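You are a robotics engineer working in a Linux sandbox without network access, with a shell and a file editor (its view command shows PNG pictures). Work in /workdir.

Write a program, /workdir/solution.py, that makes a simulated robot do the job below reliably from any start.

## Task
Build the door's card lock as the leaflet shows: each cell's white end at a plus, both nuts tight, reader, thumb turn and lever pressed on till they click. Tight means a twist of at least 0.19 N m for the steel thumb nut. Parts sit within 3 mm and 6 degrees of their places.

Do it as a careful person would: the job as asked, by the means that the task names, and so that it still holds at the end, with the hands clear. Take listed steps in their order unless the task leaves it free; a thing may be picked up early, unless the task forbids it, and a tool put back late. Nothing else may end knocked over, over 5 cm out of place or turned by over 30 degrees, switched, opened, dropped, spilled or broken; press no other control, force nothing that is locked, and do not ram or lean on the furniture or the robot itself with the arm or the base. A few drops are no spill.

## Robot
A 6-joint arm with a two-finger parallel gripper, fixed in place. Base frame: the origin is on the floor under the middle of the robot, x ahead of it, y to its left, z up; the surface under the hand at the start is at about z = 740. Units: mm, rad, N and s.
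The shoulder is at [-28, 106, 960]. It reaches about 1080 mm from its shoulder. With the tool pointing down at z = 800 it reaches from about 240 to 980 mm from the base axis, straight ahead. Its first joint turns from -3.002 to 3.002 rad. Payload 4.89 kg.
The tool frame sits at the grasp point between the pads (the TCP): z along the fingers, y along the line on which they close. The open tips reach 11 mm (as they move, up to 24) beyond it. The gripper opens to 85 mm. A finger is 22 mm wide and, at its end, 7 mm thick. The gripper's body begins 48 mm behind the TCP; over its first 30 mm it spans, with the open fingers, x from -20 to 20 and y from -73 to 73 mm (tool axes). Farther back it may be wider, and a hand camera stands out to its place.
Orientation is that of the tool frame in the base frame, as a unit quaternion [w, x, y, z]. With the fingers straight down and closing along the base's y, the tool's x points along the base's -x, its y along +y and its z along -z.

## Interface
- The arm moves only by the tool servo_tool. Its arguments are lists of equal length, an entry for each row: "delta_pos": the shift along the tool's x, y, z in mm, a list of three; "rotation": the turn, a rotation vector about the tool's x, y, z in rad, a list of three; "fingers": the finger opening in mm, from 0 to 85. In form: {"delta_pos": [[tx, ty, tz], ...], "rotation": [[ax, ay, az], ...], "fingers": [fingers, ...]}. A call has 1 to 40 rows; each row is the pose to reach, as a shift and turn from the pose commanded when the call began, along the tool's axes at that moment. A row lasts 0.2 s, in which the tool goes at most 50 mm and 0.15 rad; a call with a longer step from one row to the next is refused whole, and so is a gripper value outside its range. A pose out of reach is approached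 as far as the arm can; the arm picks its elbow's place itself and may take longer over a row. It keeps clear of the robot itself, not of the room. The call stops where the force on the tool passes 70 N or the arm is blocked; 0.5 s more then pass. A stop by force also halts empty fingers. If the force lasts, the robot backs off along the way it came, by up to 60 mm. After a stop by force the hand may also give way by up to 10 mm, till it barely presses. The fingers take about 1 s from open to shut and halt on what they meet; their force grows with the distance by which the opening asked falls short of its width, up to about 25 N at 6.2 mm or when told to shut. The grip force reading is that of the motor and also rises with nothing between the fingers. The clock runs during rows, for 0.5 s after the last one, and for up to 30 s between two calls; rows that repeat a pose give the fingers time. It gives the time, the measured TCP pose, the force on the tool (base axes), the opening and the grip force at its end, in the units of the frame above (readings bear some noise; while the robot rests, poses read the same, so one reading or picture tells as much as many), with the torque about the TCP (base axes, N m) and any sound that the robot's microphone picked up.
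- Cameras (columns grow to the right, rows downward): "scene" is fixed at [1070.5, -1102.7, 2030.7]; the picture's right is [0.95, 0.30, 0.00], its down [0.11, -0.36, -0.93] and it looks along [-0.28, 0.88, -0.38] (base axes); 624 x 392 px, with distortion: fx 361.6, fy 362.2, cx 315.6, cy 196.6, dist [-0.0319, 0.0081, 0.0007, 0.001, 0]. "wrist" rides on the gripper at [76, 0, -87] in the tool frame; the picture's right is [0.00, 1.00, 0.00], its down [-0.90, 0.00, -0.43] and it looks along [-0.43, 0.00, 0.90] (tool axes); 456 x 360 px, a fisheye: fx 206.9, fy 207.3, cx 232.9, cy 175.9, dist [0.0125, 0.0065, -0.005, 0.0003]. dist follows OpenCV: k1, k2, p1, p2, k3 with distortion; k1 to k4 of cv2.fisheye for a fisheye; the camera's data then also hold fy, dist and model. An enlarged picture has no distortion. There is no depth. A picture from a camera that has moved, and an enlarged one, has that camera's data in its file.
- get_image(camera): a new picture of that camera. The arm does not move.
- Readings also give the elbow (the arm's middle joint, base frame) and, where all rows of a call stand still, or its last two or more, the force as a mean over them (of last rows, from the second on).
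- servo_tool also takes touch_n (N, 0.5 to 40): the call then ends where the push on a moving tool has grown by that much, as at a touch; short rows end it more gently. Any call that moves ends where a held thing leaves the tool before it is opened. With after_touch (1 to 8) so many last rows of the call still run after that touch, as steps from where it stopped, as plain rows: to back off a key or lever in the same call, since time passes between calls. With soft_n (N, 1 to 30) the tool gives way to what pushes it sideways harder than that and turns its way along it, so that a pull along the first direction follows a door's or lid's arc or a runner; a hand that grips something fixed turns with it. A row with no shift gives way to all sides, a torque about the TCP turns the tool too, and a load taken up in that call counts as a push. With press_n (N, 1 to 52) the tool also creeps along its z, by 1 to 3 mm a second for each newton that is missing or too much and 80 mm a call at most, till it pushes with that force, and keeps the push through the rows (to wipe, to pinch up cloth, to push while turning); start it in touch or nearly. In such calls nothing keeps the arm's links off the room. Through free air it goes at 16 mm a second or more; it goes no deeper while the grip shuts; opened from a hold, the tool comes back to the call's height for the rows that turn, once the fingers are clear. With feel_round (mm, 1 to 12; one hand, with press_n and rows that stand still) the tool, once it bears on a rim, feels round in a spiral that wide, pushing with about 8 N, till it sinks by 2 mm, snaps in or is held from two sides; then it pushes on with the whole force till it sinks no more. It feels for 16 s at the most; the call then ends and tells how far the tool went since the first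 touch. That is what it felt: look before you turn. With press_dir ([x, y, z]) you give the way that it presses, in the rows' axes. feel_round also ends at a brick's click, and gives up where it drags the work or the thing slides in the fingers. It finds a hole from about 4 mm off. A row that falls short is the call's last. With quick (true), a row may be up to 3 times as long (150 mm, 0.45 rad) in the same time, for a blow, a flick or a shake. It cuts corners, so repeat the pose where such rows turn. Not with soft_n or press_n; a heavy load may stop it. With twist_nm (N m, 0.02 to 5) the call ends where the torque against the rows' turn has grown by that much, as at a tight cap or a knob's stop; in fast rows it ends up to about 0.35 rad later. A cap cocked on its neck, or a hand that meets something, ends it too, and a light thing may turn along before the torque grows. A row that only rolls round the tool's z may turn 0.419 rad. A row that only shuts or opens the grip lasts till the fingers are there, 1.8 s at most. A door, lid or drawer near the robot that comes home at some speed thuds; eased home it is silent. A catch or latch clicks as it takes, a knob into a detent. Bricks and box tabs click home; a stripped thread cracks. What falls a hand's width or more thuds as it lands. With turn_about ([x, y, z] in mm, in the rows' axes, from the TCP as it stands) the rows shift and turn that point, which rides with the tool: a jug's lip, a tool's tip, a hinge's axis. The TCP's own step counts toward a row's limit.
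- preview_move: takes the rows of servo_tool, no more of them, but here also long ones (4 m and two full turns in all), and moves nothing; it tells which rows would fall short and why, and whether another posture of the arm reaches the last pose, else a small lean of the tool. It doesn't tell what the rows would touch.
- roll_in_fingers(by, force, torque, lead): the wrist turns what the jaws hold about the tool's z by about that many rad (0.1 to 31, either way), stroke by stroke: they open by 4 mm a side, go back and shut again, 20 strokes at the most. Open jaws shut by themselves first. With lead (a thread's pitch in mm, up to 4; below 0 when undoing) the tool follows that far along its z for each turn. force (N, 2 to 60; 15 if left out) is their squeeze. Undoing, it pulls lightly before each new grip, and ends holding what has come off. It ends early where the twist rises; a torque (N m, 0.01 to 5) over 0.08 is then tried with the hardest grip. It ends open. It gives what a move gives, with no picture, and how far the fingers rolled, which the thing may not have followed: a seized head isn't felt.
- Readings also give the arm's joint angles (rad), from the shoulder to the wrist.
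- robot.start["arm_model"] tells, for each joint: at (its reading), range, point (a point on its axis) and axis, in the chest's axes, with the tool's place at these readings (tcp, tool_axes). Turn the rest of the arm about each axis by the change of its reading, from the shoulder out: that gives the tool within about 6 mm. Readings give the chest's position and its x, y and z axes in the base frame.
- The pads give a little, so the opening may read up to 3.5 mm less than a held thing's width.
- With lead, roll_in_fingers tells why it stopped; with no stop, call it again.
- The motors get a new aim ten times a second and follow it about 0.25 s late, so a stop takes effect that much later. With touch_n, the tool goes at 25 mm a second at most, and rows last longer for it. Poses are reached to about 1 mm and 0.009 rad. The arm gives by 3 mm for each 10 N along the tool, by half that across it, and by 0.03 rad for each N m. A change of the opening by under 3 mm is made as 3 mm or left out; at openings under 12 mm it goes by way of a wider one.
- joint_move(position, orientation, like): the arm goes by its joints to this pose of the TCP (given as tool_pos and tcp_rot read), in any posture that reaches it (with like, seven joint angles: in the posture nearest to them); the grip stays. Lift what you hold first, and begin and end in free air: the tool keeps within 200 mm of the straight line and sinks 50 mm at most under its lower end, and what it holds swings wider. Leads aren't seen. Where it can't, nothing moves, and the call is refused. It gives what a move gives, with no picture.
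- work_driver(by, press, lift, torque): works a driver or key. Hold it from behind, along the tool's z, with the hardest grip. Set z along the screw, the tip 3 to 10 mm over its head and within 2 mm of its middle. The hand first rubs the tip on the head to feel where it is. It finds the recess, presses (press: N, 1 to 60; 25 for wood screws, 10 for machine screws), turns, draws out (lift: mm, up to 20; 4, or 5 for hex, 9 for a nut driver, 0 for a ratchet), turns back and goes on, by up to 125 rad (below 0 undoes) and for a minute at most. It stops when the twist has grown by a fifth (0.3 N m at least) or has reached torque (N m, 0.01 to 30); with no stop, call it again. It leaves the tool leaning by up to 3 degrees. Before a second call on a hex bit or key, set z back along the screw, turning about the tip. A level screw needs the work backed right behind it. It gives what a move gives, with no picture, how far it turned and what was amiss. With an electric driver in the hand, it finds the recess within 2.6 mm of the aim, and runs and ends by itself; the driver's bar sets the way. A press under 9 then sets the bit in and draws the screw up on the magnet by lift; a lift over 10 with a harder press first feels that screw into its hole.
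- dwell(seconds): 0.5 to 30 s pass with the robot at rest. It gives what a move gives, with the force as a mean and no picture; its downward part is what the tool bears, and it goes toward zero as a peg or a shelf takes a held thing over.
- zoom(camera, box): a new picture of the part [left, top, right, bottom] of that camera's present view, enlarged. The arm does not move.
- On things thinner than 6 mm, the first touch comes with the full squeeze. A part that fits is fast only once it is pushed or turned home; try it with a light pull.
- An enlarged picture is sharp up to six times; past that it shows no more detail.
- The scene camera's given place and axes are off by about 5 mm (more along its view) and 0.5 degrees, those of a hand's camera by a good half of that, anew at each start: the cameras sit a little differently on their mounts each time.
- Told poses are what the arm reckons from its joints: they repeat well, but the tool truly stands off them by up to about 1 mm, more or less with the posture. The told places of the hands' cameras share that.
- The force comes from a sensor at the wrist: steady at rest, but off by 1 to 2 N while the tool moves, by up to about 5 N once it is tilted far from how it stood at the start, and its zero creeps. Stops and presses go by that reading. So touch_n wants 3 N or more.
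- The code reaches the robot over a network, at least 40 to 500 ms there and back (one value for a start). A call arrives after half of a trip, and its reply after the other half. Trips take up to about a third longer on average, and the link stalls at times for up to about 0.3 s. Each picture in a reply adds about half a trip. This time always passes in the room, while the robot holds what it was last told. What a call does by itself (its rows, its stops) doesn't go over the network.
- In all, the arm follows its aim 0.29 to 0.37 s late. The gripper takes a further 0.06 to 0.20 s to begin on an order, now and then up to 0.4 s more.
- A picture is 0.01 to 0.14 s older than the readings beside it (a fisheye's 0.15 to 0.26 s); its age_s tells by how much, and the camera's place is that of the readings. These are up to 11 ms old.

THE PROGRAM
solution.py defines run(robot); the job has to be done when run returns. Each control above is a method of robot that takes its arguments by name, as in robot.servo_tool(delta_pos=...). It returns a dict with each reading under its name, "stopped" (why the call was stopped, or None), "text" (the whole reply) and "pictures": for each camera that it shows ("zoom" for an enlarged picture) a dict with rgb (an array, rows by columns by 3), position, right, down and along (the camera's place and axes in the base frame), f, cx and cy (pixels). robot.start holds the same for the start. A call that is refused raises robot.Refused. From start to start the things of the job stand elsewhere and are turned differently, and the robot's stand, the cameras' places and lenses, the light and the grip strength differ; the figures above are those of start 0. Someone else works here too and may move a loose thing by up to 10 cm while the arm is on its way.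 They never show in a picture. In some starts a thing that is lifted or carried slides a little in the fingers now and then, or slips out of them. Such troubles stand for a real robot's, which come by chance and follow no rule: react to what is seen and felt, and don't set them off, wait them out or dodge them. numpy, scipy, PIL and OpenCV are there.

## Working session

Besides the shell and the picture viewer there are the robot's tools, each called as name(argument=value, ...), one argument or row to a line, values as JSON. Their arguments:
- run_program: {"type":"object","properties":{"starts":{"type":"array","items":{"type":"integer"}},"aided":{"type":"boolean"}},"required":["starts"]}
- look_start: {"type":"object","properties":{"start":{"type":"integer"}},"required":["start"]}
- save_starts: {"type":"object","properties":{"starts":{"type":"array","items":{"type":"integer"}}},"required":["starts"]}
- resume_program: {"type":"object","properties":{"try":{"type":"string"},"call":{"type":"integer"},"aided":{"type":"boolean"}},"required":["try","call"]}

Start 0 reads:
clock: 0.0
tool_pos: [347.8, 414.1, 1073.6]
tcp_rot: [0.0, 0.0, 1.0, 0.001]
force: [0.0, 0.0, 0.0]
ft_torque: [0.0, 0.0, 0.0]
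grip_width: 85.1
grip_force: 0.0
joint angles: [0.693, 0.0, 0.0, 1.749, 1.751, 1.569, 0.695]
elbow: [55.1, 5.0, 1384.9]
chest position: [0.1, 0.1, 959.9]
chest axes: [[1.0, 0.0, 0.0], [0.0, 1.0, 0.0], [0.0, 0.0, 1.0]]
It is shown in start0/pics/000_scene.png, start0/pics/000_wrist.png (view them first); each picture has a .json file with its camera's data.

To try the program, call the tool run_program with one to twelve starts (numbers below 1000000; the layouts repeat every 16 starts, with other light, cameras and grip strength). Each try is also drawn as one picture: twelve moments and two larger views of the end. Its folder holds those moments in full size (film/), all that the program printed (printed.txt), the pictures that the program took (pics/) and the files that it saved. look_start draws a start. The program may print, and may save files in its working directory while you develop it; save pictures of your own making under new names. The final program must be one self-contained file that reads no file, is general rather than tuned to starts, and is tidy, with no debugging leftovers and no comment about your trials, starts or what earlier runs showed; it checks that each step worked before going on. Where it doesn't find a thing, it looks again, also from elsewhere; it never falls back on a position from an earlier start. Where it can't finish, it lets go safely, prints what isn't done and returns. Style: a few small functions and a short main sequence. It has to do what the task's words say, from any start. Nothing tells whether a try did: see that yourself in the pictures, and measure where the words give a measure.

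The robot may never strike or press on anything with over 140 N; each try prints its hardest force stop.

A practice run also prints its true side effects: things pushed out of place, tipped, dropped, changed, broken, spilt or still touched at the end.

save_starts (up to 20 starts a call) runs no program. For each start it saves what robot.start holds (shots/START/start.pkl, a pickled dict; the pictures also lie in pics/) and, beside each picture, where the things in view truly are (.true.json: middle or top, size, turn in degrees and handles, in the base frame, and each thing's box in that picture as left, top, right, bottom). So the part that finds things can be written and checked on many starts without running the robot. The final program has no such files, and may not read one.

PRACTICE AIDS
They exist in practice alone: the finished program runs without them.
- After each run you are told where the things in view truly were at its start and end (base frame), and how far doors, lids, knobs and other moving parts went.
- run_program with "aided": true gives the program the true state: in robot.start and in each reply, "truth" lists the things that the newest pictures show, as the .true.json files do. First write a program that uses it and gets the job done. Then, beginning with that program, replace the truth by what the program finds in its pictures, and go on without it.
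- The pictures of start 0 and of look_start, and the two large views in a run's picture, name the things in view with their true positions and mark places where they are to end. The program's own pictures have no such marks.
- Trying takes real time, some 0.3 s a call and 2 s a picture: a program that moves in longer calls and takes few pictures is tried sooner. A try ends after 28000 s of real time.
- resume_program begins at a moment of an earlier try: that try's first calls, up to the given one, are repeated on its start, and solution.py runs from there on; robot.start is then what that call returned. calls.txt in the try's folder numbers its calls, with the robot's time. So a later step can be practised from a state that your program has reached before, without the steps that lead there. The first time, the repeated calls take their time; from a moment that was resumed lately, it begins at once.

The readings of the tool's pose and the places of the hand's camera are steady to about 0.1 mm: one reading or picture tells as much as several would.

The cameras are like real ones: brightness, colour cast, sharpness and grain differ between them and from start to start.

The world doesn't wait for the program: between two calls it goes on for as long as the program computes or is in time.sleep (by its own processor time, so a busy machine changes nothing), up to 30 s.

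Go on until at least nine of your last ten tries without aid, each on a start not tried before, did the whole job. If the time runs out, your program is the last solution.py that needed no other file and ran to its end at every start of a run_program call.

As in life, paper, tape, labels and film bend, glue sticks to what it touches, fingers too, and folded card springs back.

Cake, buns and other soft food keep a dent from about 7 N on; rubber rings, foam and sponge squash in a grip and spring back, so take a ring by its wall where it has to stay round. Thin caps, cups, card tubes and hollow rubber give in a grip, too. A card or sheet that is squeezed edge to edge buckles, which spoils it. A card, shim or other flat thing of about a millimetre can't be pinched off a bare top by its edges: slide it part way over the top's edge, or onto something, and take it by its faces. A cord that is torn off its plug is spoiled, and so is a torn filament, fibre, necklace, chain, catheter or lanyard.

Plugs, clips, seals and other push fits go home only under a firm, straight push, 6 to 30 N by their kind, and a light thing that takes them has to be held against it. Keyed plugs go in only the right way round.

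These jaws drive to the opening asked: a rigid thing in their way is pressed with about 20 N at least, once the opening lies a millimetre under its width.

```bash
cd /workdir; ls -laR . | head -50; cat start0/pics/*.json; nproc; free -g; python3 -V
```

```text
.:
total 16
drwxr-xr-x  4 agent agent 4096 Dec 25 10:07 .
drwxr-xr-x 22 root  root  4096 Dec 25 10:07 ..
drwxr-xr-x  2 agent agent 4096 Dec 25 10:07 pics
drwxr-xr-x  3 agent agent 4096 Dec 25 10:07 start0

./pics:
total 8
drwxr-xr-x 2 agent agent 4096 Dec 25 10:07 .
drwxr-xr-x 4 agent agent 4096 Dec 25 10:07 ..

./start0:
total 12
drwxr-xr-x 3 agent agent 4096 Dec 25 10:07 .
drwxr-xr-x 4 agent agent 4096 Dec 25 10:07 ..
drwxr-xr-x 2 agent agent 4096 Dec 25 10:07 pics

./start0/pics:
total 628
drwxr-xr-x 2 agent agent   4096 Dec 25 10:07 .
drwxr-xr-x 3 agent agent   4096 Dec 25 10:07 ..
-rw-r--r-- 1 agent agent    275 Jan  1  1970 000_scene.json
-rw-r--r-- 1 agent agent 383969 Jan  1  1970 000_scene.png
-rw-r--r-- 1 agent agent    267 Jan  1  1970 000_wrist.json
-rw-r--r-- 1 agent agent 239508 Jan  1  1970 000_wrist.png
{"position": [1070.5, -1102.7, 2030.7], "right": [0.9538, 0.3003, 0.0], "down": [0.1129, -0.3585, -0.9267], "along": [-0.2783, 0.8839, -0.3758], "f": 361.6, "cx": 315.6, "cy": 196.6, "fy": 362.2, "dist": [-0.0319, 0.0081, 0.0007, 0.001, 0], "model": "radial", "age_s": 0.125}{"position": [271.6, 412.1, 1159.6], "right": [-0.0007, 1.0, 0.002], "down": [0.9031, -0.0002, 0.4294], "along": [0.4294, 0.002, -0.9031], "f": 206.9, "cx": 232.9, "cy": 175.9, "fy": 207.3, "dist": [0.0125, 0.0065, -0.005, 0.0003], "model": "fisheye", "age_s": 0.249}2
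               total        used        free      shared  buff/cache   available
Mem:               3           0           3           0           0           3
Swap:              0           0           0
Python 3.13.15
```

View /workdir/start0/pics/000_scene.png

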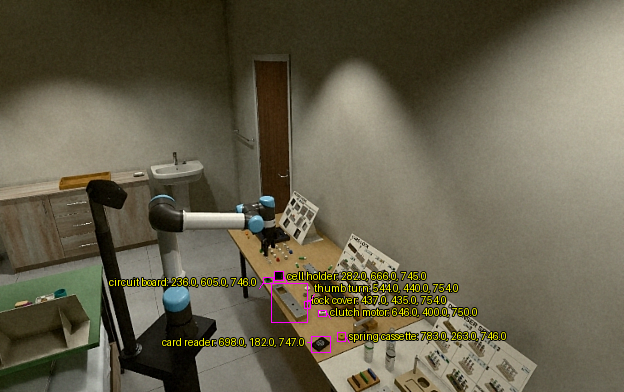

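View /workdir/start0/pics/000_wrist.png

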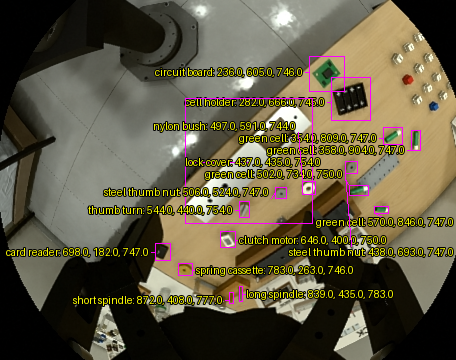

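save_starts(
  starts=[0,1,2,3,4,5,6,7,8,9,10,11,12,13,14,15],
)

```text
shots/0: start.pkl, pics/000_scene.true.json, pics/000_wrist.true.json
shots/1: start.pkl, pics/000_scene.true.json, pics/000_wrist.true.json
shots/2: start.pkl, pics/000_scene.true.json, pics/000_wrist.true.json
shots/3: start.pkl, pics/000_scene.true.json, pics/000_wrist.true.json
shots/4: start.pkl, pics/000_scene.true.json, pics/000_wrist.true.json
shots/5: start.pkl, pics/000_scene.true.json, pics/000_wrist.true.json
shots/6: start.pkl, pics/000_scene.true.json, pics/000_wrist.true.json
shots/7: start.pkl, pics/000_scene.true.json, pics/000_wrist.true.json
shots/8: start.pkl, pics/000_scene.true.json, pics/000_wrist.true.json
shots/9: start.pkl, pics/000_scene.true.json, pics/000_wrist.true.json
shots/10: start.pkl, pics/000_scene.true.json, pics/000_wrist.true.json
shots/11: start.pkl, pics/000_scene.true.json, pics/000_wrist.true.json
shots/12: start.pkl, pics/000_scene.true.json, pics/000_wrist.true.json
shots/13: start.pkl, pics/000_scene.true.json, pics/000_wrist.true.json
shots/14: start.pkl, pics/000_scene.true.json, pics/000_wrist.true.json
shots/15: start.pkl, pics/000_scene.true.json, pics/000_wrist.true.json
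```

look_start(
  start=1,
)

```text
clock: 0.0
tool_pos: [407.4, -220.6, 1017.1]
tcp_rot: [0.001, -0.001, 1.0, -0.002]
force: [0.0, 0.0, 0.0]
ft_torque: [0.0, 0.0, 0.0]
grip_width: 85.1
grip_force: 0.0
joint angles: [-0.897, -0.204, 0.0, 2.079, 1.88, 1.571, -0.899]
elbow: [12.1, 71.0, 1376.0]
chest position: [-0.1, -0.0, 960.1]
chest axes: [[1.0, 0.0, 0.0], [0.0, 1.0, 0.0], [0.0, 0.0, 1.0]]
pictures: runs/002_start1/pics/000_scene.png, runs/002_start1/pics/000_wrist.png
```

```bash
cd /workdir; ls -R shots/0 runs; cat shots/0/pics/000_scene.true.json; echo; cat shots/0/pics/000_wrist.true.json; python3 -c "
import pickle
d=pickle.load(open('shots/0/start.pkl','rb'))
for k,v in d.items():
    if k=='pictures':
        for c,p in v.items(): print(c,{kk:(vv if kk!='rgb' else vv.shape) for kk,vv in p.items()})
    else: print(k,v)
"; pip list 2>/dev/null
```

```text
runs:
002_start1

runs/002_start1:
pics

runs/002_start1/pics:
000_scene.json
000_scene.png
000_wrist.json
000_wrist.png

shots/0:
pics
start.pkl

shots/0/pics:
000_scene.json
000_scene.png
000_scene.true.json
000_wrist.json
000_wrist.png
000_wrist.true.json
{"time_s": 0.0, "things": [{"name": "long spindle", "centre": [839.0, 435.0, 783.0], "size": [8.0, 8.0, 75.0], "yaw": -40.0, "tilt": 0, "foot_top_z": [746.0, 821.0]}, {"name": "short spindle", "centre": [872.0, 408.0, 777.0], "size": [6.0, 6.0, 62.0], "yaw": -40.0, "tilt": 0, "foot_top_z": [746.0, 808.0]}, {"name": "spring cassette", "centre": [783.0, 263.0, 746.0], "size": [42.0, 42.0, 12.0], "yaw": -88.0, "tilt": 0, "foot_top_z": [740.0, 752.0], "box": [337, 332, 345, 341]}, {"name": "clutch motor", "centre": [646.0, 400.0, 750.0], "size": [24.0, 40.0, 20.0], "yaw": -65.0, "tilt": 0, "foot_top_z": [740.0, 760.0], "box": [318, 310, 326, 316]}, {"name":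 "circuit board", "centre": [236.0, 605.0, 746.0], "size": [40.0, 52.0, 12.0], "yaw": -135.0, "tilt": 0, "foot_top_z": [740.0, 751.0], "box": [263, 277, 273, 283]}, {"name": "cell holder", "centre": [282.0, 666.0, 745.0], "size": [76.0, 54.0, 10.0], "yaw": 112.0, "tilt": 0, "foot_top_z": [740.0, 750.0], "box": [274, 271, 283, 280]}, {"name": "green cell", "centre": [358.0, 904.0, 747.0], "size": [50.0, 14.0, 14.0], "yaw": 16.0, "tilt": 0, "foot_top_z": [740.0, 754.0]}, {"name": "green cell", "centre": [354.0, 809.0, 747.0], "size": [50.0, 14.0, 14.0], "yaw": 123.0, "tilt": 0, "foot_top_z": [740.0, 754.0]}, {"name": "green cell", "centre": [570.0, 846.0, 747.0], "size": [50.0, 14.0, 14.0], "yaw": 82.0, "tilt": 0, "foot_top_z": [740.0, 754.0]}, {"name": "green cell", "centre": [502.0, 734.0, 750.0], "size": [50.0, 14.0, 14.0], "yaw": 111.0, "tilt": 7, "foot_top_z": [740.0, 760.0]}, {"name": "lock cover", "centre": [437.0, 435.0, 754.0], "size": [324.0, 66.0, 29.0], "yaw": -43.0, "tilt": 0, "foot_top_z": [740.0, 769.0], "box": [271, 283, 307, 322]}, {"name": "nylon bush", "centre": [497.0, 591.0, 744.0], "size": [32.0, 32.0, 8.0], "yaw": 138.0, "tilt": 0, "foot_top_z": [740.0, 748.0]}, {"name": "steel thumb nut", "centre": [438.0, 693.0, 747.0], "size": [27.0, 27.0, 14.0], "yaw": -41.0, "tilt": 0, "foot_top_z": [740.0, 754.0]}, {"name": "steel thumb nut", "centre": [506.0, 524.0, 747.0], "size": [27.0, 27.0, 14.0], "yaw": -12.0, "tilt": 0, "foot_top_z": [740.0, 754.0]}, {"name": "card reader", "centre": [698.0, 182.0, 747.0], "size": [78.0, 56.0, 14.0], "yaw": -118.0, "tilt": 0, "foot_top_z": [740.0, 754.0], "box": [311, 336, 330, 352]}, {"name": "thumb turn", "centre": [544.0, 440.0, 754.0], "size": [24.0, 32.0, 28.0], "yaw": 69.0, "tilt": 0, "foot_top_z": [740.0, 768.0],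 "box": [304, 301, 310, 308]}]}
{"time_s": 0.0, "things": [{"name": "long spindle", "centre": [839.0, 435.0, 783.0], "size": [8.0, 8.0, 75.0], "yaw": -40.0, "tilt": 0, "foot_top_z": [746.0, 821.0], "box": [239, 286, 242, 301]}, {"name": "short spindle", "centre": [872.0, 408.0, 777.0], "size": [6.0, 6.0, 62.0], "yaw": -40.0, "tilt": 0, "foot_top_z": [746.0, 808.0], "box": [229, 292, 233, 303]}, {"name": "spring cassette", "centre": [783.0, 263.0, 746.0], "size": [42.0, 42.0, 12.0], "yaw": -88.0, "tilt": 0, "foot_top_z": [740.0, 752.0], "box": [178, 263, 192, 275]}, {"name": "clutch motor", "centre": [646.0, 400.0, 750.0], "size": [24.0, 40.0, 20.0], "yaw": -65.0, "tilt": 0, "foot_top_z": [740.0, 760.0], "box": [220, 231, 235, 247]}, {"name": "circuit board", "centre": [236.0, 605.0, 746.0], "size": [40.0, 52.0, 12.0], "yaw": -135.0, "tilt": 0, "foot_top_z": [740.0, 751.0], "box": [309, 56, 344, 91]}, {"name": "cell holder", "centre": [282.0, 666.0, 745.0], "size": [76.0, 54.0, 10.0], "yaw": 112.0, "tilt": 0, "foot_top_z": [740.0, 750.0], "box": [331, 77, 370, 120]}, {"name": "green cell", "centre": [358.0, 904.0, 747.0], "size": [50.0, 14.0, 14.0], "yaw": 16.0, "tilt": 0, "foot_top_z": [740.0, 754.0], "box": [411, 130, 420, 150]}, {"name": "green cell", "centre": [354.0, 809.0, 747.0], "size": [50.0, 14.0, 14.0], "yaw": 123.0, "tilt": 0, "foot_top_z": [740.0, 754.0], "box": [383, 127, 402, 144]}, {"name": "green cell", "centre": [570.0, 846.0, 747.0], "size": [50.0, 14.0, 14.0], "yaw": 82.0, "tilt": 0, "foot_top_z": [740.0, 754.0], "box": [374, 206, 388, 213]}, {"name": "green cell", "centre": [502.0, 734.0, 750.0], "size": [50.0, 14.0, 14.0], "yaw": 111.0, "tilt": 7, "foot_top_z": [740.0, 760.0], "box": [349, 185, 368, 195]}, {"name": "lock cover", "centre": [437.0, 435.0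, 754.0], "size": [324.0, 66.0, 29.0], "yaw": -43.0, "tilt": 0, "foot_top_z": [740.0, 769.0], "box": [185, 98, 312, 223]}, {"name": "nylon bush", "centre": [497.0, 591.0, 744.0], "size": [32.0, 32.0, 8.0], "yaw": 138.0, "tilt": 0, "foot_top_z": [740.0, 748.0], "box": [302, 181, 315, 194]}, {"name": "steel thumb nut", "centre": [438.0, 693.0, 747.0], "size": [27.0, 27.0, 14.0], "yaw": -41.0, "tilt": 0, "foot_top_z": [740.0, 754.0], "box": [345, 161, 357, 173]}, {"name": "steel thumb nut", "centre": [506.0, 524.0, 747.0], "size": [27.0, 27.0, 14.0], "yaw": -12.0, "tilt": 0, "foot_top_z": [740.0, 754.0], "box": [275, 187, 286, 198]}, {"name": "card reader", "centre": [698.0, 182.0, 747.0], "size": [78.0, 56.0, 14.0], "yaw": -118.0, "tilt": 0, "foot_top_z": [740.0, 754.0], "box": [155, 243, 170, 260]}, {"name": "thumb turn", "centre": [544.0, 440.0, 754.0], "size": [24.0, 32.0, 28.0], "yaw": 69.0, "tilt": 0, "foot_top_z": [740.0, 768.0], "box": [239, 201, 249, 217]}]}stopped None
text clock: 0.0
tool_pos: [347.8, 414.1, 1073.6]
tcp_rot: [0.0, 0.0, 1.0, 0.001]
force: [0.0, 0.0, 0.0]
ft_torque: [0.0, 0.0, 0.0]
grip_width: 85.1
grip_force: 0.0
joint angles: [0.693, 0.0, 0.0, 1.749, 1.751, 1.569, 0.695]
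elbow: [55.1, 5.0, 1384.9]
chest position: [0.1, 0.1, 959.9]
chest axes: [[1.0, 0.0, 0.0], [0.0, 1.0, 0.0], [0.0, 0.0, 1.0]]
clock 0.0
tool_pos [347.8, 414.1, 1073.6]
tcp_rot [0.0, 0.0, 1.0, 0.001]
force [0.0, 0.0, 0.0]
ft_torque [0.0, 0.0, 0.0]
grip_width 85.1
grip_force 0.0
joint angles [0.693, 0.0, 0.0, 1.749, 1.751, 1.569, 0.695]
elbow [55.1, 5.0, 1384.9]
chest position [0.1, 0.1, 959.9]
chest axes [[1.0, 0.0, 0.0], [0.0, 1.0, 0.0], [0.0, 0.0, 1.0]]
scene {'position': array([ 1070.5, -1102.7,  2030.7]), 'right': array([0.9538, 0.3003, 0.    ]), 'down': array([ 0.1129, -0.3585, -0.9267]), 'along': array([-0.2783,  0.8839, -0.3758]), 'f': 361.6, 'cx': 315.6, 'cy': 196.6, 'fy': 362.2, 'dist': array([-0.0319,  0.0081,  0.0007,  0.001 ,  0.    ]), 'model': 'radial', 'age_s': 0.125, 'rgb': (392, 624, 3)}
wrist {'position': array([ 271.6,  412.1, 1159.6]), 'right': array([-7.e-04,  1.e+00,  2.e-03]), 'down': array([ 9.031e-01, -2.000e-04,  4.294e-01]), 'along': array([ 0.4294,  0.002 , -0.9031]), 'f': 206.9, 'cx': 232.9, 'cy': 175.9, 'fy': 207.3, 'dist': array([ 0.0125,  0.0065, -0.005 ,  0.0003]), 'model': 'fisheye', 'age_s': 0.249, 'rgb': (360, 456, 3)}
arm_model {'at': [0.69377, -0.00035, 0.0, 1.74934, 1.75004, 1.56923, 0.69412], 'range': [[-2.96706, 2.96706], [-1.65806, 1.95477], [0.0, 0.0], [0.03491, 2.86234], [-1.15192, 4.76475], [-2.96706, 2.96706], [-3.05433, 3.05433]], 'point': [[60.0, 0.0, 0.0], [-28.2, 106.1, 0.0], [-28.2, 106.1, 0.0], [55.4, 5.3, 425.0], [352.0, 252.0, 355.5], [270.8, 349.6, 355.5], [347.7, 413.7, 255.6]], 'axis': [[0.0, 0.0, 1.0], [-0.6394, 0.7689, 0.0], [0.0, 0.0, 0.0], [-0.6394, 0.7689, 0.0], [0.6394, -0.7689, 0.0], [-0.7689, -0.6394, -0.0011], [-0.0002, 0.0019, -1.0]], 'slides': [False, False, False, False, False, False, False], 'tcp': [347.7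, 414.0, 113.5], 'tool_axes': [[-1.0, 0.0004, 0.0002], [0.0004, 1.0, 0.0019], [-0.0002, 0.0019, -1.0]]}
```

View /workdir/runs/002_start1/pics/000_scene.png

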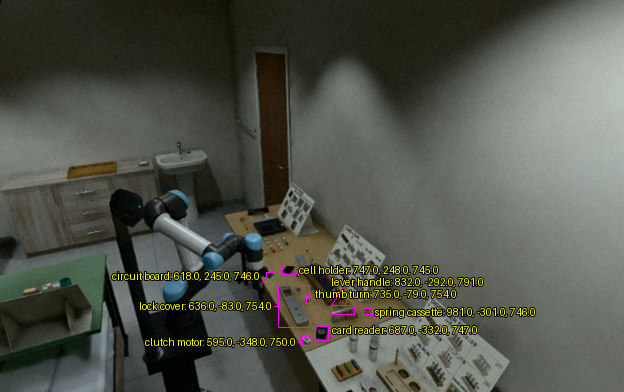

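View /workdir/runs/002_start1/pics/000_wrist.png

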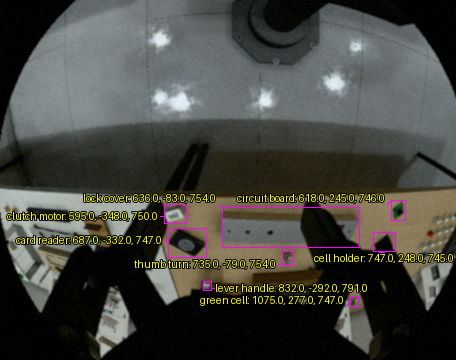

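```bash
cd /workdir; cat > tab.py <<'E'
import json,pickle,sys
for s in range(16):
    d=pickle.load(open(f'shots/{s}/start.pkl','rb'))
    print('==',s,d['tool_pos'],d['tcp_rot'],d['joint angles'],d['pictures']['scene']['position'])
    th={}
    for c in('scene','wrist'):
        for t in json.load(open(f'shots/{s}/pics/000_{c}.true.json'))['things']:
            th[(t['name'],tuple(t['centre']))]=t
    for k in sorted(th):
        t=th[k]; print('  ',t['name'],t['centre'],t['size'],t['yaw'],t['tilt'],{a:b for a,b in t.items() if a not in('name','centre','size','yaw','tilt','box','foot_top_z')})
E
python3 tab.py | head -120; python3 -c "import cv2,scipy,numpy;print(cv2.__version__,scipy.__version__,numpy.__version__)"; python3 -c "import matplotlib" ; python3 -c "import torch"; python3 -c "import sklearn"; which gcc g++ cc
```

```text
== 0 [347.8, 414.1, 1073.6] [0.0, 0.0, 1.0, 0.001] [0.693, 0.0, 0.0, 1.749, 1.751, 1.569, 0.695] [ 1070.5 -1102.7  2030.7]
   card reader [698.0, 182.0, 747.0] [78.0, 56.0, 14.0] -118.0 0 {}
   cell holder [282.0, 666.0, 745.0] [76.0, 54.0, 10.0] 112.0 0 {}
   circuit board [236.0, 605.0, 746.0] [40.0, 52.0, 12.0] -135.0 0 {}
   clutch motor [646.0, 400.0, 750.0] [24.0, 40.0, 20.0] -65.0 0 {}
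   green cell [354.0, 809.0, 747.0] [50.0, 14.0, 14.0] 123.0 0 {}
   green cell [358.0, 904.0, 747.0] [50.0, 14.0, 14.0] 16.0 0 {}
   green cell [502.0, 734.0, 750.0] [50.0, 14.0, 14.0] 111.0 7 {}
   green cell [570.0, 846.0, 747.0] [50.0, 14.0, 14.0] 82.0 0 {}
   lock cover [437.0, 435.0, 754.0] [324.0, 66.0, 29.0] -43.0 0 {}
   long spindle [839.0, 435.0, 783.0] [8.0, 8.0, 75.0] -40.0 0 {}
   nylon bush [497.0, 591.0, 744.0] [32.0, 32.0, 8.0] 138.0 0 {}
   short spindle [872.0, 408.0, 777.0] [6.0, 6.0, 62.0] -40.0 0 {}
   spring cassette [783.0, 263.0, 746.0] [42.0, 42.0, 12.0] -88.0 0 {}
   steel thumb nut [438.0, 693.0, 747.0] [27.0, 27.0, 14.0] -41.0 0 {}
   steel thumb nut [506.0, 524.0, 747.0] [27.0, 27.0, 14.0] -12.0 0 {}
   thumb turn [544.0, 440.0, 754.0] [24.0, 32.0, 28.0] 69.0 0 {}
== 1 [407.4, -220.6, 1017.1] [0.001, -0.001, 1.0, -0.002] [-0.897, -0.204, 0.0, 2.079, 1.88, 1.571, -0.899] [   45.5 -1564.   2101.3]
   card reader [687.0, -332.0, 747.0] [78.0, 56.0, 14.0] -126.0 0 {}
   cell holder [747.0, 248.0, 745.0] [76.0, 54.0, 10.0] -137.0 0 {}
   circuit board [618.0, 245.0, 746.0] [40.0, 52.0, 12.0] 126.0 0 {}
   clutch motor [595.0, -348.0, 750.0] [24.0, 40.0, 20.0] -160.0 0 {}
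   green cell [1075.0, 277.0, 747.0] [50.0, 14.0, 14.0] -175.0 0 {}
   lever handle [832.0, -292.0, 791.0] [24.0, 126.0, 43.0] -97.0 0 {}
   lock cover [636.0, -83.0, 754.0] [324.0, 66.0, 29.0] -94.0 0 {}
   spring cassette [981.0, -301.0, 746.0] [42.0, 42.0, 12.0] -25.0 0 {}
   thumb turn [735.0, -79.0, 754.0] [24.0, 32.0, 28.0] -95.0 0 {}
== 2 [216.5, 520.4, 1092.6] [0.0, 0.0, 1.0, 0.0] [1.03, 0.089, 0.0, 1.607, 1.696, 1.571, 1.03] [  968.9 -1258.   2136.1]
   card reader [776.0, 121.0, 747.0] [78.0, 56.0, 14.0] 14.0 0 {}
   cell holder [421.0, 528.0, 745.0] [76.0, 54.0, 10.0] 118.0 0 {}
   circuit board [341.0, 695.0, 746.0] [40.0, 52.0, 12.0] 122.0 0 {}
   clutch motor [987.0, 373.0, 750.0] [24.0, 40.0, 20.0] 24.0 0 {}
   green cell [494.0, 600.0, 747.0] [50.0, 14.0, 14.0] -26.0 0 {}
   green cell [564.0, 682.0, 747.0] [50.0, 14.0, 14.0] -141.0 0 {}
   lever handle [898.0, 252.0, 791.0] [24.0, 126.0, 43.0] -43.0 0 {}
   lock cover [479.0, 332.0, 754.0] [324.0, 66.0, 29.0] -46.0 0 {}
   nylon bush [740.0, 227.0, 744.0] [32.0, 32.0, 8.0] -11.0 0 {}
   one button [163.0, 721.0, 751.0] [22.0, 18.0, 22.0] -49.0 0 {}
   red service button [244.0, 725.0, 751.0] [22.0, 18.0, 22.0] -43.0 0 {}
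   spring cassette [649.0, 207.0, 746.0] [42.0, 42.0, 12.0] -5.0 0 {}
   steel thumb nut [460.0, 446.0, 747.0] [27.0, 27.0, 14.0] 150.0 0 {}
   steel thumb nut [581.0, 436.0, 747.0] [27.0, 27.0, 14.0] -99.0 0 {}
   thumb turn [638.0, 329.0, 754.0] [24.0, 32.0, 28.0] 69.0 0 {}
   zero button [202.0, 682.0, 751.0] [22.0, 18.0, 22.0] -32.0 0 {}
== 3 [113.1, 472.6, 1095.4] [0.0, 0.0, 1.0, 0.0] [1.173, -0.079, 0.0, 1.766, 1.689, 1.571, 1.173] [ 314.6 -920.6 2285.2]
   card reader [684.0, 142.0, 747.0] [78.0, 56.0, 14.0] 42.0 0 {}
   cell holder [392.0, 569.0, 745.0] [76.0, 54.0, 10.0] 14.0 0 {}
   circuit board [365.0, 439.0, 746.0] [40.0, 52.0, 12.0] 141.0 0 {}
   clutch motor [654.0, 351.0, 750.0] [24.0, 40.0, 20.0] -84.0 0 {}
   five button [124.0, 760.0, 751.0] [22.0, 18.0, 22.0] -55.0 0 {}
   green cell [421.0, 667.0, 747.0] [50.0, 14.0, 14.0] 97.0 0 {}
   lever handle [937.0, 245.0, 791.0] [24.0, 126.0, 43.0] -47.0 0 {}
   lock cover [543.0, 332.0, 754.0] [324.0, 66.0, 29.0] -43.0 0 {}
   nylon bush [412.0, 348.0, 744.0] [32.0, 32.0, 8.0] 69.0 0 {}
   one button [163.0, 721.0, 751.0] [22.0, 18.0, 22.0] -49.0 0 {}
   red service button [244.0, 725.0, 751.0] [22.0, 18.0, 22.0] -43.0 0 {}
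   spring cassette [739.0, 221.0, 746.0] [42.0, 42.0, 12.0] -10.0 0 {}
   steel thumb nut [509.0, 500.0, 747.0] [27.0, 27.0, 14.0] -139.0 0 {}
   steel thumb nut [559.0, 461.0, 747.0] [27.0, 27.0, 14.0] -104.0 0 {}
   thumb turn [701.0, 291.0, 754.0] [24.0, 32.0, 28.0] 50.0 0 {}
   zero button [202.0, 682.0, 751.0] [22.0, 18.0, 22.0] -32.0 0 {}
== 4 [579.3, 51.0, 1111.0] [0.001, 0.0, 1.0, 0.0] [-0.162, 0.031, 0.0, 1.621, 1.655, 1.571, -0.161] [  559.3 -1329.5  2006.2]
   card reader [708.0, 199.0, 747.0] [78.0, 56.0, 14.0] 49.0 0 {}
   cell holder [280.0, 631.0, 745.0] [76.0, 54.0, 10.0] 136.0 0 {}
   circuit board [381.0, 574.0, 746.0] [40.0, 52.0, 12.0] 116.0 0 {}
   clutch motor [799.0, 259.0, 750.0] [24.0, 40.0, 20.0] -82.0 0 {}
   green cell [422.0, 860.0, 747.0] [50.0, 14.0, 14.0] 163.0 0 {}
   green cell [494.0, 685.0, 751.0] [50.0, 14.0, 14.0] 156.0 9 {}
   green cell [526.0, 770.0, 747.0] [50.0, 14.0, 14.0] -114.0 0 {}
   green cell [571.0, 874.0, 747.0] [50.0, 14.0, 14.0] 148.0 0 {}
   lever handle [913.0, 310.0, 791.0] [24.0, 126.0, 43.0] -38.0 0 {}
   lock cover [532.0, 412.0, 754.0] [324.0, 66.0, 29.0] -44.0 0 {}
   long spindle [875.0, 405.0, 783.0] [8.0, 8.0, 75.0] -38.0 0 {}
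   nylon bush [545.0, 281.0, 744.0] [32.0, 32.0, 8.0] -169.0 0 {}
   spring cassette [623.0, 446.0, 746.0] [42.0, 42.0, 12.0] 161.0 0 {}
   steel thumb nut [477.0, 569.0, 747.0] [27.0, 27.0, 14.0] 51.0 0 {}
   steel thumb nut [518.0, 539.0, 747.0] [27.0, 27.0, 14.0] 14.0 0 {}
   thumb turn [722.0, 342.0, 754.0] [24.0, 32.0, 28.0] 143.0 0 {}
== 5 [85.7, 525.8, 1011.3] [-0.001, 0.003, 1.0, -0.001] [1.264, 0.094, 0.0, 1.813, 1.906, 1.569, 1.269] [  427.6 -1311.   2180.2]
   card reader [736.0, 170.0, 747.0] [78.0, 56.0, 14.0] 6.0 0 {}
   cell holder [581.0, 849.0, 745.0] [76.0, 54.0, 10.0] 74.0 0 {}
   circuit board [472.0, 623.0, 746.0] [40.0, 52.0, 12.0] 40.0 0 {}
   clutch motor [692.0, 363.0, 750.0] [24.0, 40.0, 20.0] 65.0 0 {}
   five button [124.0, 831.0, 751.0] [22.0, 18.0, 22.0] -55.0 0 {}
   green cell [385.0, 606.0, 747.0] [50.0, 14.0, 14.0] -105.0 0 {}
   green cell [436.0, 903.0, 747.0] [50.0, 14.0, 14.0] 139.0 0 {}
   green cell [552.0, 701.0, 747.0] [50.0, 14.0, 14.0] 56.0 0 {}
   lever handle [880.0, 323.0, 791.0] [24.0, 126.0, 43.0] -41.0 0 {}
   lock cover [498.0, 404.0, 754.0] [324.0, 66.0, 29.0] -45.0 0 {}
   nylon bush [799.0, 252.0, 744.0] [32.0, 32.0, 8.0] -48.0 0 {}
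   one button [163.0, 792.0, 751.0] [22.0, 18.0, 22.0] -49.0 0 {}
   spring cassette [992.0, 403.0, 746.0] [42.0, 42.0, 12.0] 98.0 0 {}
   steel thumb nut [530.0, 549.0, 747.0] [27.0, 27.0, 14.0] -90.0 0 {}
   thumb turn [632.0, 395.0, 754.0] [24.0, 32.0, 28.0] -89.0 0 {}
   zero button [202.0, 753.0, 751.0] [22.0, 18.0, 22.0] -32.0 0 {}
== 6 [45.2, -567.5, 1067.9] [0.0, 0.001, 1.0, 0.0] [-1.836, 0.155, 0.0, 1.595, 1.751, 1.569, -1.834] [-1909.4  -997.7  1879.5]
   body wash bottle [-46.0, -859.0, 804.0] [49.0, 38.0, 128.0] -134.0 0 {}
   card reader [-24.0, -619.0, 747.0] [78.0, 56.0, 14.0] 36.0 0 {}
   cell holder [440.0, -297.0, 745.0] [76.0, 54.0, 10.0] -176.0 0 {}
   circuit board [517.0, -186.0, 746.0] [40.0, 52.0, 12.0] -123.0 0 {}
   clutch motor [251.0, -844.0, 750.0] [24.0, 40.0, 20.0] -125.0 0 {}
   green cell [537.0, -417.0, 751.0] [50.0, 14.0, 14.0] -45.0 7 {}
   lever handle [112.0, -801.0, 791.0] [24.0, 126.0, 43.0] -122.0 0 {}
   lock cover [204.0, -414.0, 754.0] [324.0, 66.0, 29.0] -128.0 0 {}
   long spindle [202.0, -752.0, 783.0] [8.0, 8.0, 75.0] -122.0 0 {}
   nylon bush [477.0, -375.0, 744.0] [32.0, 32.0, 8.0] -54.0 0 {}
   short spindle [180.0, -789.0, 777.0] [6.0, 6.0, 62.0] -122.0 0 {}
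   spindle block [144.0, -769.0, 767.0] [124.0, 142.0, 55.0] -122.0 0 {}
   spring cassette [109.0, -682.0, 746.0] [42.0, 42.0, 12.0] -108.0 0 {}
   steel thumb nut [282.0, -482.0, 747.0] [27.0, 27.0, 14.0] 86.0 0 {}
   steel thumb nut [368.0, -393.0, 747.0] [27.0, 27.0, 14.0] -158.0 0 {}
   thumb turn [228.0, -542.0, 754.0] [24.0, 32.0, 28.0] 131.0 0 {}
== 7 [545.9, 127.3, 1064.6] [0.001, -0.001, 1.0, 0.0] [-0.014, 0.0, 0.0, 1.773, 1.773, 1.571, -0.014] [-187.  -841.2 1666.9]
   card reader [448.0, -413.0, 747.0] [78.0, 56.0, 14.0] -87.0 0 {}
   cell holder [503.0, 151.0, 745.0] [76.0, 54.0, 10.0] 75.0 0 {}
   circuit board [508.0, 255.0, 746.0] [40.0, 52.0, 12.0] -172.0 0 {}
   clutch motor [533.0, -283.0, 750.0] [24.0, 40.0, 20.0] 72.0 0 {}
   green cell [651.0, 199.0, 747.0] [50.0, 14.0, 14.0] -55.0 106 {}
   green cell [714.0, 93.0, 747.0] [50.0, 14.0, 14.0] -180.0 45 {}
   green cell [793.0, 77.0, 747.0] [50.0, 14.0, 14.0] 131.0 0 {}
4.12.0 1.16.1 2.3.5Exception ignored on flushing sys.stdout:
BrokenPipeError: [Errno 32] Broken pipe
Traceback (most recent call last):
  File "<string>", line 1, in <module>
    import matplotlib
ModuleNotFoundError: No module named 'matplotlib'
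Traceback (most recent call last):
  File "<string>", line 1, in <module>
    import torch
ModuleNotFoundError: No module named 'torch'
Traceback (most recent call last):
  File "<string>", line 1, in <module>
    import sklearn
ModuleNotFoundError: No module named 'sklearn'
which: no gcc in (/usr/local/sbin:/usr/local/bin:/usr/sbin:/usr/bin:/sbin:/bin)
which: no g++ in (/usr/local/sbin:/usr/local/bin:/usr/sbin:/usr/bin:/sbin:/bin)
which: no cc in (/usr/local/sbin:/usr/local/bin:/usr/sbin:/usr/bin:/sbin:/bin)
```

```bash
cd /workdir; python3 tab.py | tail -n +110 | grep -v button; python3 - <<'E'
import cv2,numpy as np,pickle
for c in ('scene','wrist'):
  for part in range(2):
    ims=[]
    for s in range(part*8,part*8+8):
        d=pickle.load(open(f'shots/{s}/start.pkl','rb'))
        im=d['pictures'][c]['rgb'][:,:,::-1].copy()
        cv2.putText(im,str(s),(5,25),0,0.8,(0,255,255),2)
        ims.append(im)
    n=2 if c=='scene' else 4
    cv2.imwrite(f'pics/all_{c}{part}.png',np.vstack([np.hstack(ims[i:i+n]) for i in range(0,8,n)]))
E
```

```text
   steel thumb nut [282.0, -482.0, 747.0] [27.0, 27.0, 14.0] 86.0 0 {}
   steel thumb nut [368.0, -393.0, 747.0] [27.0, 27.0, 14.0] -158.0 0 {}
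   thumb turn [228.0, -542.0, 754.0] [24.0, 32.0, 28.0] 131.0 0 {}
== 7 [545.9, 127.3, 1064.6] [0.001, -0.001, 1.0, 0.0] [-0.014, 0.0, 0.0, 1.773, 1.773, 1.571, -0.014] [-187.  -841.2 1666.9]
   card reader [448.0, -413.0, 747.0] [78.0, 56.0, 14.0] -87.0 0 {}
   cell holder [503.0, 151.0, 745.0] [76.0, 54.0, 10.0] 75.0 0 {}
   circuit board [508.0, 255.0, 746.0] [40.0, 52.0, 12.0] -172.0 0 {}
   clutch motor [533.0, -283.0, 750.0] [24.0, 40.0, 20.0] 72.0 0 {}
   green cell [651.0, 199.0, 747.0] [50.0, 14.0, 14.0] -55.0 106 {}
   green cell [714.0, 93.0, 747.0] [50.0, 14.0, 14.0] -180.0 45 {}
   green cell [793.0, 77.0, 747.0] [50.0, 14.0, 14.0] 131.0 0 {}
   green cell [809.0, 199.0, 747.0] [50.0, 14.0, 14.0] 26.0 0 {}
   lock cover [495.0, -71.0, 754.0] [324.0, 66.0, 29.0] -88.0 0 {}
   long spindle [694.0, -336.0, 783.0] [8.0, 8.0, 75.0] -81.0 0 {}
   nylon bush [584.0, 145.0, 744.0] [32.0, 32.0, 8.0] -75.0 0 {}
   short spindle [701.0, -379.0, 777.0] [6.0, 6.0, 62.0] -81.0 0 {}
   spring cassette [530.0, -405.0, 746.0] [42.0, 42.0, 12.0] 114.0 0 {}
   steel thumb nut [600.0, -125.0, 747.0] [27.0, 27.0, 14.0] -66.0 0 {}
   steel thumb nut [628.0, 72.0, 747.0] [27.0, 27.0, 14.0] 137.0 0 {}
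   thumb turn [611.0, -253.0, 754.0] [24.0, 32.0, 28.0] 83.0 0 {}
== 8 [123.1, 480.9, 1111.5] [0.0, 0.0, 1.0, 0.0] [1.161, -0.058, 0.0, 1.707, 1.649, 1.571, 1.161] [-2177.6  1363.9  1787.5]
   card reader [686.0, 93.0, 747.0] [78.0, 56.0, 14.0] -141.0 0 {}
   cell holder [340.0, 590.0, 745.0] [76.0, 54.0, 10.0] 58.0 0 {}
   circuit board [219.0, 520.0, 746.0] [40.0, 52.0, 12.0] -169.0 0 {}
   clutch motor [658.0, 288.0, 750.0] [24.0, 40.0, 20.0] -111.0 0 {}
   green cell [434.0, 658.0, 751.0] [50.0, 14.0, 14.0] 48.0 7 {}
   green cell [462.0, 633.0, 751.0] [50.0, 14.0, 14.0] 48.0 7 {}
   green cell [555.0, 807.0, 747.0] [50.0, 14.0, 14.0] 73.0 0 {}
   lever handle [810.0, 206.0, 791.0] [24.0, 126.0, 43.0] -30.0 0 {}
   lock cover [394.0, 355.0, 754.0] [324.0, 66.0, 29.0] 137.0 0 {}
   nylon bush [396.0, 473.0, 744.0] [32.0, 32.0, 8.0] 1.0 0 {}
   spring cassette [475.0, 406.0, 746.0] [42.0, 42.0, 12.0] 87.0 0 {}
   steel thumb nut [419.0, 571.0, 747.0] [27.0, 27.0, 14.0] -75.0 0 {}
   steel thumb nut [454.0, 495.0, 747.0] [27.0, 27.0, 14.0] 162.0 0 {}
   thumb turn [548.0, 349.0, 754.0] [24.0, 32.0, 28.0] -119.0 0 {}
== 9 [186.7, 586.6, 1061.3] [0.0, 0.0, 1.0, 0.0] [1.133, 0.236, 0.0, 1.515, 1.751, 1.571, 1.133] [  821.7 -1415.7  1885.4]
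   card reader [810.0, 127.0, 747.0] [78.0, 56.0, 14.0] 77.0 0 {}
   cell holder [432.0, 545.0, 745.0] [76.0, 54.0, 10.0] 35.0 0 {}
   circuit board [302.0, 640.0, 746.0] [40.0, 52.0, 12.0] -28.0 0 {}
   clutch motor [930.0, 163.0, 750.0] [24.0, 40.0, 20.0] 60.0 0 {}
   green cell [345.0, 709.0, 747.0] [50.0, 14.0, 14.0] 112.0 0 {}
   green cell [402.0, 658.0, 747.0] [50.0, 14.0, 14.0] -25.0 0 {}
   green cell [459.0, 601.0, 747.0] [50.0, 14.0, 14.0] 103.0 84 {}
   green cell [537.0, 778.0, 747.0] [50.0, 14.0, 14.0] 29.0 0 {}
   lever handle [915.0, 245.0, 791.0] [24.0, 126.0, 43.0] -47.0 0 {}
   lock cover [498.0, 324.0, 754.0] [324.0, 66.0, 29.0] -39.0 0 {}
   long spindle [891.0, 345.0, 783.0] [8.0, 8.0, 75.0] -47.0 0 {}
   nylon bush [665.0, 104.0, 744.0] [32.0, 32.0, 8.0] -35.0 0 {}
   spring cassette [775.0, 223.0, 746.0] [42.0, 42.0, 12.0] 112.0 0 {}
   steel thumb nut [484.0, 460.0, 747.0] [27.0, 27.0, 14.0] 121.0 0 {}
   steel thumb nut [610.0, 363.0, 747.0] [27.0, 27.0, 14.0] 76.0 0 {}
   thumb turn [693.0, 280.0, 754.0] [24.0, 32.0, 28.0] 130.0 0 {}
== 10 [369.7, 360.3, 1106.6] [0.0, 0.0, 1.0, 0.0] [0.574, -0.082, 0.0, 1.742, 1.66, 1.571, 0.574] [ 695.2 -822.8 1988.5]
   card reader [697.0, 274.0, 747.0] [78.0, 56.0, 14.0] -32.0 0 {}
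   cell holder [231.0, 739.0, 745.0] [76.0, 54.0, 10.0] 97.0 0 {}
   circuit board [205.0, 621.0, 746.0] [40.0, 52.0, 12.0] -102.0 0 {}
   green cell [369.0, 678.0, 747.0] [50.0, 14.0, 14.0] -101.0 0 {}
   green cell [422.0, 870.0, 747.0] [50.0, 14.0, 14.0] -116.0 0 {}
   green cell [502.0, 706.0, 747.0] [50.0, 14.0, 14.0] 37.0 166 {}
   green cell [529.0, 901.0, 747.0] [50.0, 14.0, 14.0] 145.0 0 {}
   lever handle [833.0, 337.0, 791.0] [24.0, 126.0, 43.0] -35.0 0 {}
   lock cover [368.0, 437.0, 754.0] [324.0, 66.0, 29.0] 130.0 0 {}
   long spindle [790.0, 430.0, 783.0] [8.0, 8.0, 75.0] -35.0 0 {}
   nylon bush [462.0, 464.0, 744.0] [32.0, 32.0, 8.0] 52.0 0 {}
   spring cassette [594.0, 339.0, 746.0] [42.0, 42.0, 12.0] -20.0 0 {}
   steel thumb nut [360.0, 582.0, 747.0] [27.0, 27.0, 14.0] 174.0 0 {}
   steel thumb nut [465.0, 544.0, 747.0] [27.0, 27.0, 14.0] 98.0 0 {}
   thumb turn [553.0, 427.0, 754.0] [24.0, 32.0, 28.0] 48.0 0 {}
== 11 [165.9, 468.7, 1115.0] [0.0, 0.0, 1.0, 0.0] [1.066, -0.07, 0.0, 1.71, 1.641, 1.571, 1.066] [  209.4 -1147.2  1738.9]
   card reader [776.0, 134.0, 747.0] [78.0, 56.0, 14.0] 31.0 0 {}
   cell holder [410.0, 559.0, 745.0] [76.0, 54.0, 10.0] -48.0 0 {}
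   circuit board [266.0, 623.0, 746.0] [40.0, 52.0, 12.0] 1.0 0 {}
   clutch motor [644.0, 139.0, 750.0] [24.0, 40.0, 20.0] 61.0 0 {}
   green cell [417.0, 776.0, 747.0] [50.0, 14.0, 14.0] -82.0 0 {}
   green cell [506.0, 619.0, 751.0] [50.0, 14.0, 14.0] 44.0 7 {}
   green cell [529.0, 744.0, 747.0] [50.0, 14.0, 14.0] 139.0 131 {}
   lever handle [940.0, 235.0, 791.0] [24.0, 126.0, 43.0] -40.0 0 {}
   lock cover [530.0, 332.0, 754.0] [324.0, 66.0, 29.0] -44.0 0 {}
   long spindle [905.0, 332.0, 783.0] [8.0, 8.0, 75.0] -40.0 0 {}
   nylon bush [528.0, 228.0, 744.0] [32.0, 32.0, 8.0] -7.0 0 {}
   spring cassette [713.0, 271.0, 746.0] [42.0, 42.0, 12.0] -2.0 0 {}
   steel thumb nut [538.0, 484.0, 747.0] [27.0, 27.0, 14.0] -126.0 0 {}
   steel thumb nut [591.0, 403.0, 747.0] [27.0, 27.0, 14.0] -71.0 0 {}
   thumb turn [637.0, 335.0, 754.0] [24.0, 32.0, 28.0] 97.0 0 {}
== 12 [422.8, 450.0, 1048.9] [0.0, 0.0, 1.0, 0.0] [0.658, 0.19, 0.0, 1.604, 1.792, 1.571, 0.658] [ 397.5 -465.6 2314.6]
   card reader [701.0, 96.0, 747.0] [78.0, 56.0, 14.0] -41.0 0 {}
   cell holder [298.0, 677.0, 745.0] [76.0, 54.0, 10.0] 109.0 0 {}
   circuit board [369.0, 578.0, 746.0] [40.0, 52.0, 12.0] 122.0 0 {}
   clutch motor [769.0, 212.0, 750.0] [24.0, 40.0, 20.0] 154.0 0 {}
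   green cell [401.0, 845.0, 747.0] [50.0, 14.0, 14.0] -61.0 0 {}
   green cell [461.0, 706.0, 751.0] [50.0, 14.0, 14.0] 45.0 7 {}
   green cell [471.0, 812.0, 747.0] [50.0, 14.0, 14.0] -130.0 0 {}
   green cell [521.0, 716.0, 749.0] [50.0, 14.0, 14.0] 39.0 5 {}
   lever handle [932.0, 313.0, 791.0] [24.0, 126.0, 43.0] -43.0 0 {}
   lock cover [536.0, 302.0, 754.0] [324.0, 66.0, 29.0] -48.0 0 {}
   long spindle [902.0, 411.0, 783.0] [8.0, 8.0, 75.0] -43.0 0 {}
   nylon bush [630.0, 341.0, 744.0] [32.0, 32.0, 8.0] -82.0 0 {}
   spring cassette [851.0, 245.0, 746.0] [42.0, 42.0, 12.0] -51.0 0 {}
   steel thumb nut [510.0, 443.0, 747.0] [27.0, 27.0, 14.0] -12.0 0 {}
   steel thumb nut [564.0, 386.0, 747.0] [27.0, 27.0, 14.0] 169.0 0 {}
   thumb turn [684.0, 287.0, 754.0] [24.0, 32.0, 28.0] -87.0 0 {}
== 13 [554.4, -81.8, 1071.2] [0.0, 0.0, 1.0, 0.0] [-0.435, -0.005, 0.0, 1.761, 1.754, 1.571, -0.435] [-537.1 2556.3 2070.7]
   card reader [587.0, -355.0, 747.0] [78.0, 56.0, 14.0] -157.0 0 {}
   cell holder [535.0, 211.0, 745.0] [76.0, 54.0, 10.0] 159.0 0 {}
   circuit board [617.0, 362.0, 746.0] [40.0, 52.0, 12.0] 176.0 0 {}
   clutch motor [556.0, -260.0, 750.0] [24.0, 40.0, 20.0] 169.0 0 {}
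   green cell [630.0, 243.0, 747.0] [50.0, 14.0, 14.0] 57.0 0 {}
   green cell [724.0, 217.0, 747.0] [50.0, 14.0, 14.0] 125.0 0 {}
   green cell [806.0, 265.0, 751.0] [50.0, 14.0, 14.0] 11.0 7 {}
   lever handle [765.0, -342.0, 791.0] [24.0, 126.0, 43.0] -82.0 0 {}
   lock cover [548.0, -46.0, 754.0] [324.0, 66.0, 29.0] -82.0 0 {}
   long spindle [804.0, -247.0, 783.0] [8.0, 8.0, 75.0] -82.0 0 {}
   spring cassette [633.0, -251.0, 746.0] [42.0, 42.0, 12.0] 90.0 0 {}
   steel thumb nut [647.0, -63.0, 747.0] [27.0, 27.0, 14.0] 93.0 0 {}
   steel thumb nut [667.0, 115.0, 747.0] [27.0, 27.0, 14.0] -72.0 0 {}
   thumb turn [684.0, -121.0, 754.0] [24.0, 32.0, 28.0] 42.0 0 {}
== 14 [452.1, 274.6, 1055.5] [0.0, 0.0, 1.0, 0.0] [0.326, -0.054, 0.0, 1.848, 1.794, 1.571, 0.326] [1044.9 -851.7 2025.4]
   card reader [806.0, 57.0, 747.0] [78.0, 56.0, 14.0] 173.0 0 {}
   cell holder [374.0, 562.0, 745.0] [76.0, 54.0, 10.0] 0.0 0 {}
   circuit board [466.0, 640.0, 746.0] [40.0, 52.0, 12.0] -18.0 0 {}
   clutch motor [877.0, 126.0, 750.0] [24.0, 40.0, 20.0] 113.0 0 {}
   green cell [508.0, 730.0, 751.0] [50.0, 14.0, 14.0] 45.0 7 {}
   green cell [511.0, 566.0, 747.0] [50.0, 14.0, 14.0] -41.0 0 {}
   green cell [625.0, 838.0, 747.0] [50.0, 14.0, 14.0] 11.0 0 {}
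   green cell [634.0, 751.0, 747.0] [50.0, 14.0, 14.0] 25.0 0 {}
   lever handle [887.0, 220.0, 791.0] [24.0, 126.0, 43.0] -40.0 0 {}
   lock cover [536.0, 371.0, 754.0] [324.0, 66.0, 29.0] -46.0 0 {}
   long spindle [853.0, 316.0, 783.0] [8.0, 8.0, 75.0] -40.0 0 {}
   nylon bush [673.0, 206.0, 744.0] [32.0, 32.0, 8.0] 135.0 0 {}
   spring cassette [766.0, 173.0, 746.0] [42.0, 42.0, 12.0] 63.0 0 {}
   steel thumb nut [487.0, 516.0, 747.0] [27.0, 27.0, 14.0] -54.0 0 {}
   steel thumb nut [551.0, 479.0, 747.0] [27.0, 27.0, 14.0] 66.0 0 {}
   thumb turn [668.0, 369.0, 754.0] [24.0, 32.0, 28.0] -114.0 0 {}
== 15 [447.1, 344.3, 1096.8] [0.0, 0.001, 1.0, 0.0] [0.466, 0.026, 0.0, 1.662, 1.688, 1.571, 0.466] [ 357.3 -842.  1747.3]
   card reader [672.0, 60.0, 747.0] [78.0, 56.0, 14.0] 126.0 0 {}
   cell holder [337.0, 739.0, 745.0] [76.0, 54.0, 10.0] 12.0 0 {}
   circuit board [196.0, 480.0, 746.0] [40.0, 52.0, 12.0] -92.0 0 {}
   clutch motor [522.0, 136.0, 750.0] [24.0, 40.0, 20.0] -143.0 0 {}
   green cell [282.0, 607.0, 747.0] [50.0, 14.0, 14.0] -124.0 0 {}
   green cell [324.0, 556.0, 747.0] [50.0, 14.0, 14.0] 59.0 0 {}
   green cell [438.0, 594.0, 751.0] [50.0, 14.0, 14.0] 44.0 7 {}
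   green cell [503.0, 710.0, 747.0] [50.0, 14.0, 14.0] -126.0 0 {}
   lever handle [760.0, 148.0, 791.0] [24.0, 126.0, 43.0] -58.0 0 {}
   lock cover [397.0, 314.0, 754.0] [324.0, 66.0, 29.0] -43.0 0 {}
   long spindle [757.0, 251.0, 783.0] [8.0, 8.0, 75.0] -58.0 0 {}
   nylon bush [571.0, 275.0, 744.0] [32.0, 32.0, 8.0] -12.0 0 {}
   spring cassette [795.0, 69.0, 746.0] [42.0, 42.0, 12.0] -60.0 0 {}
   steel thumb nut [364.0, 482.0, 747.0] [27.0, 27.0, 14.0] -161.0 0 {}
   steel thumb nut [476.0, 414.0, 747.0] [27.0, 27.0, 14.0] 88.0 0 {}
   thumb turn [561.0, 198.0, 754.0] [24.0, 32.0, 28.0] -165.0 0 {}
```

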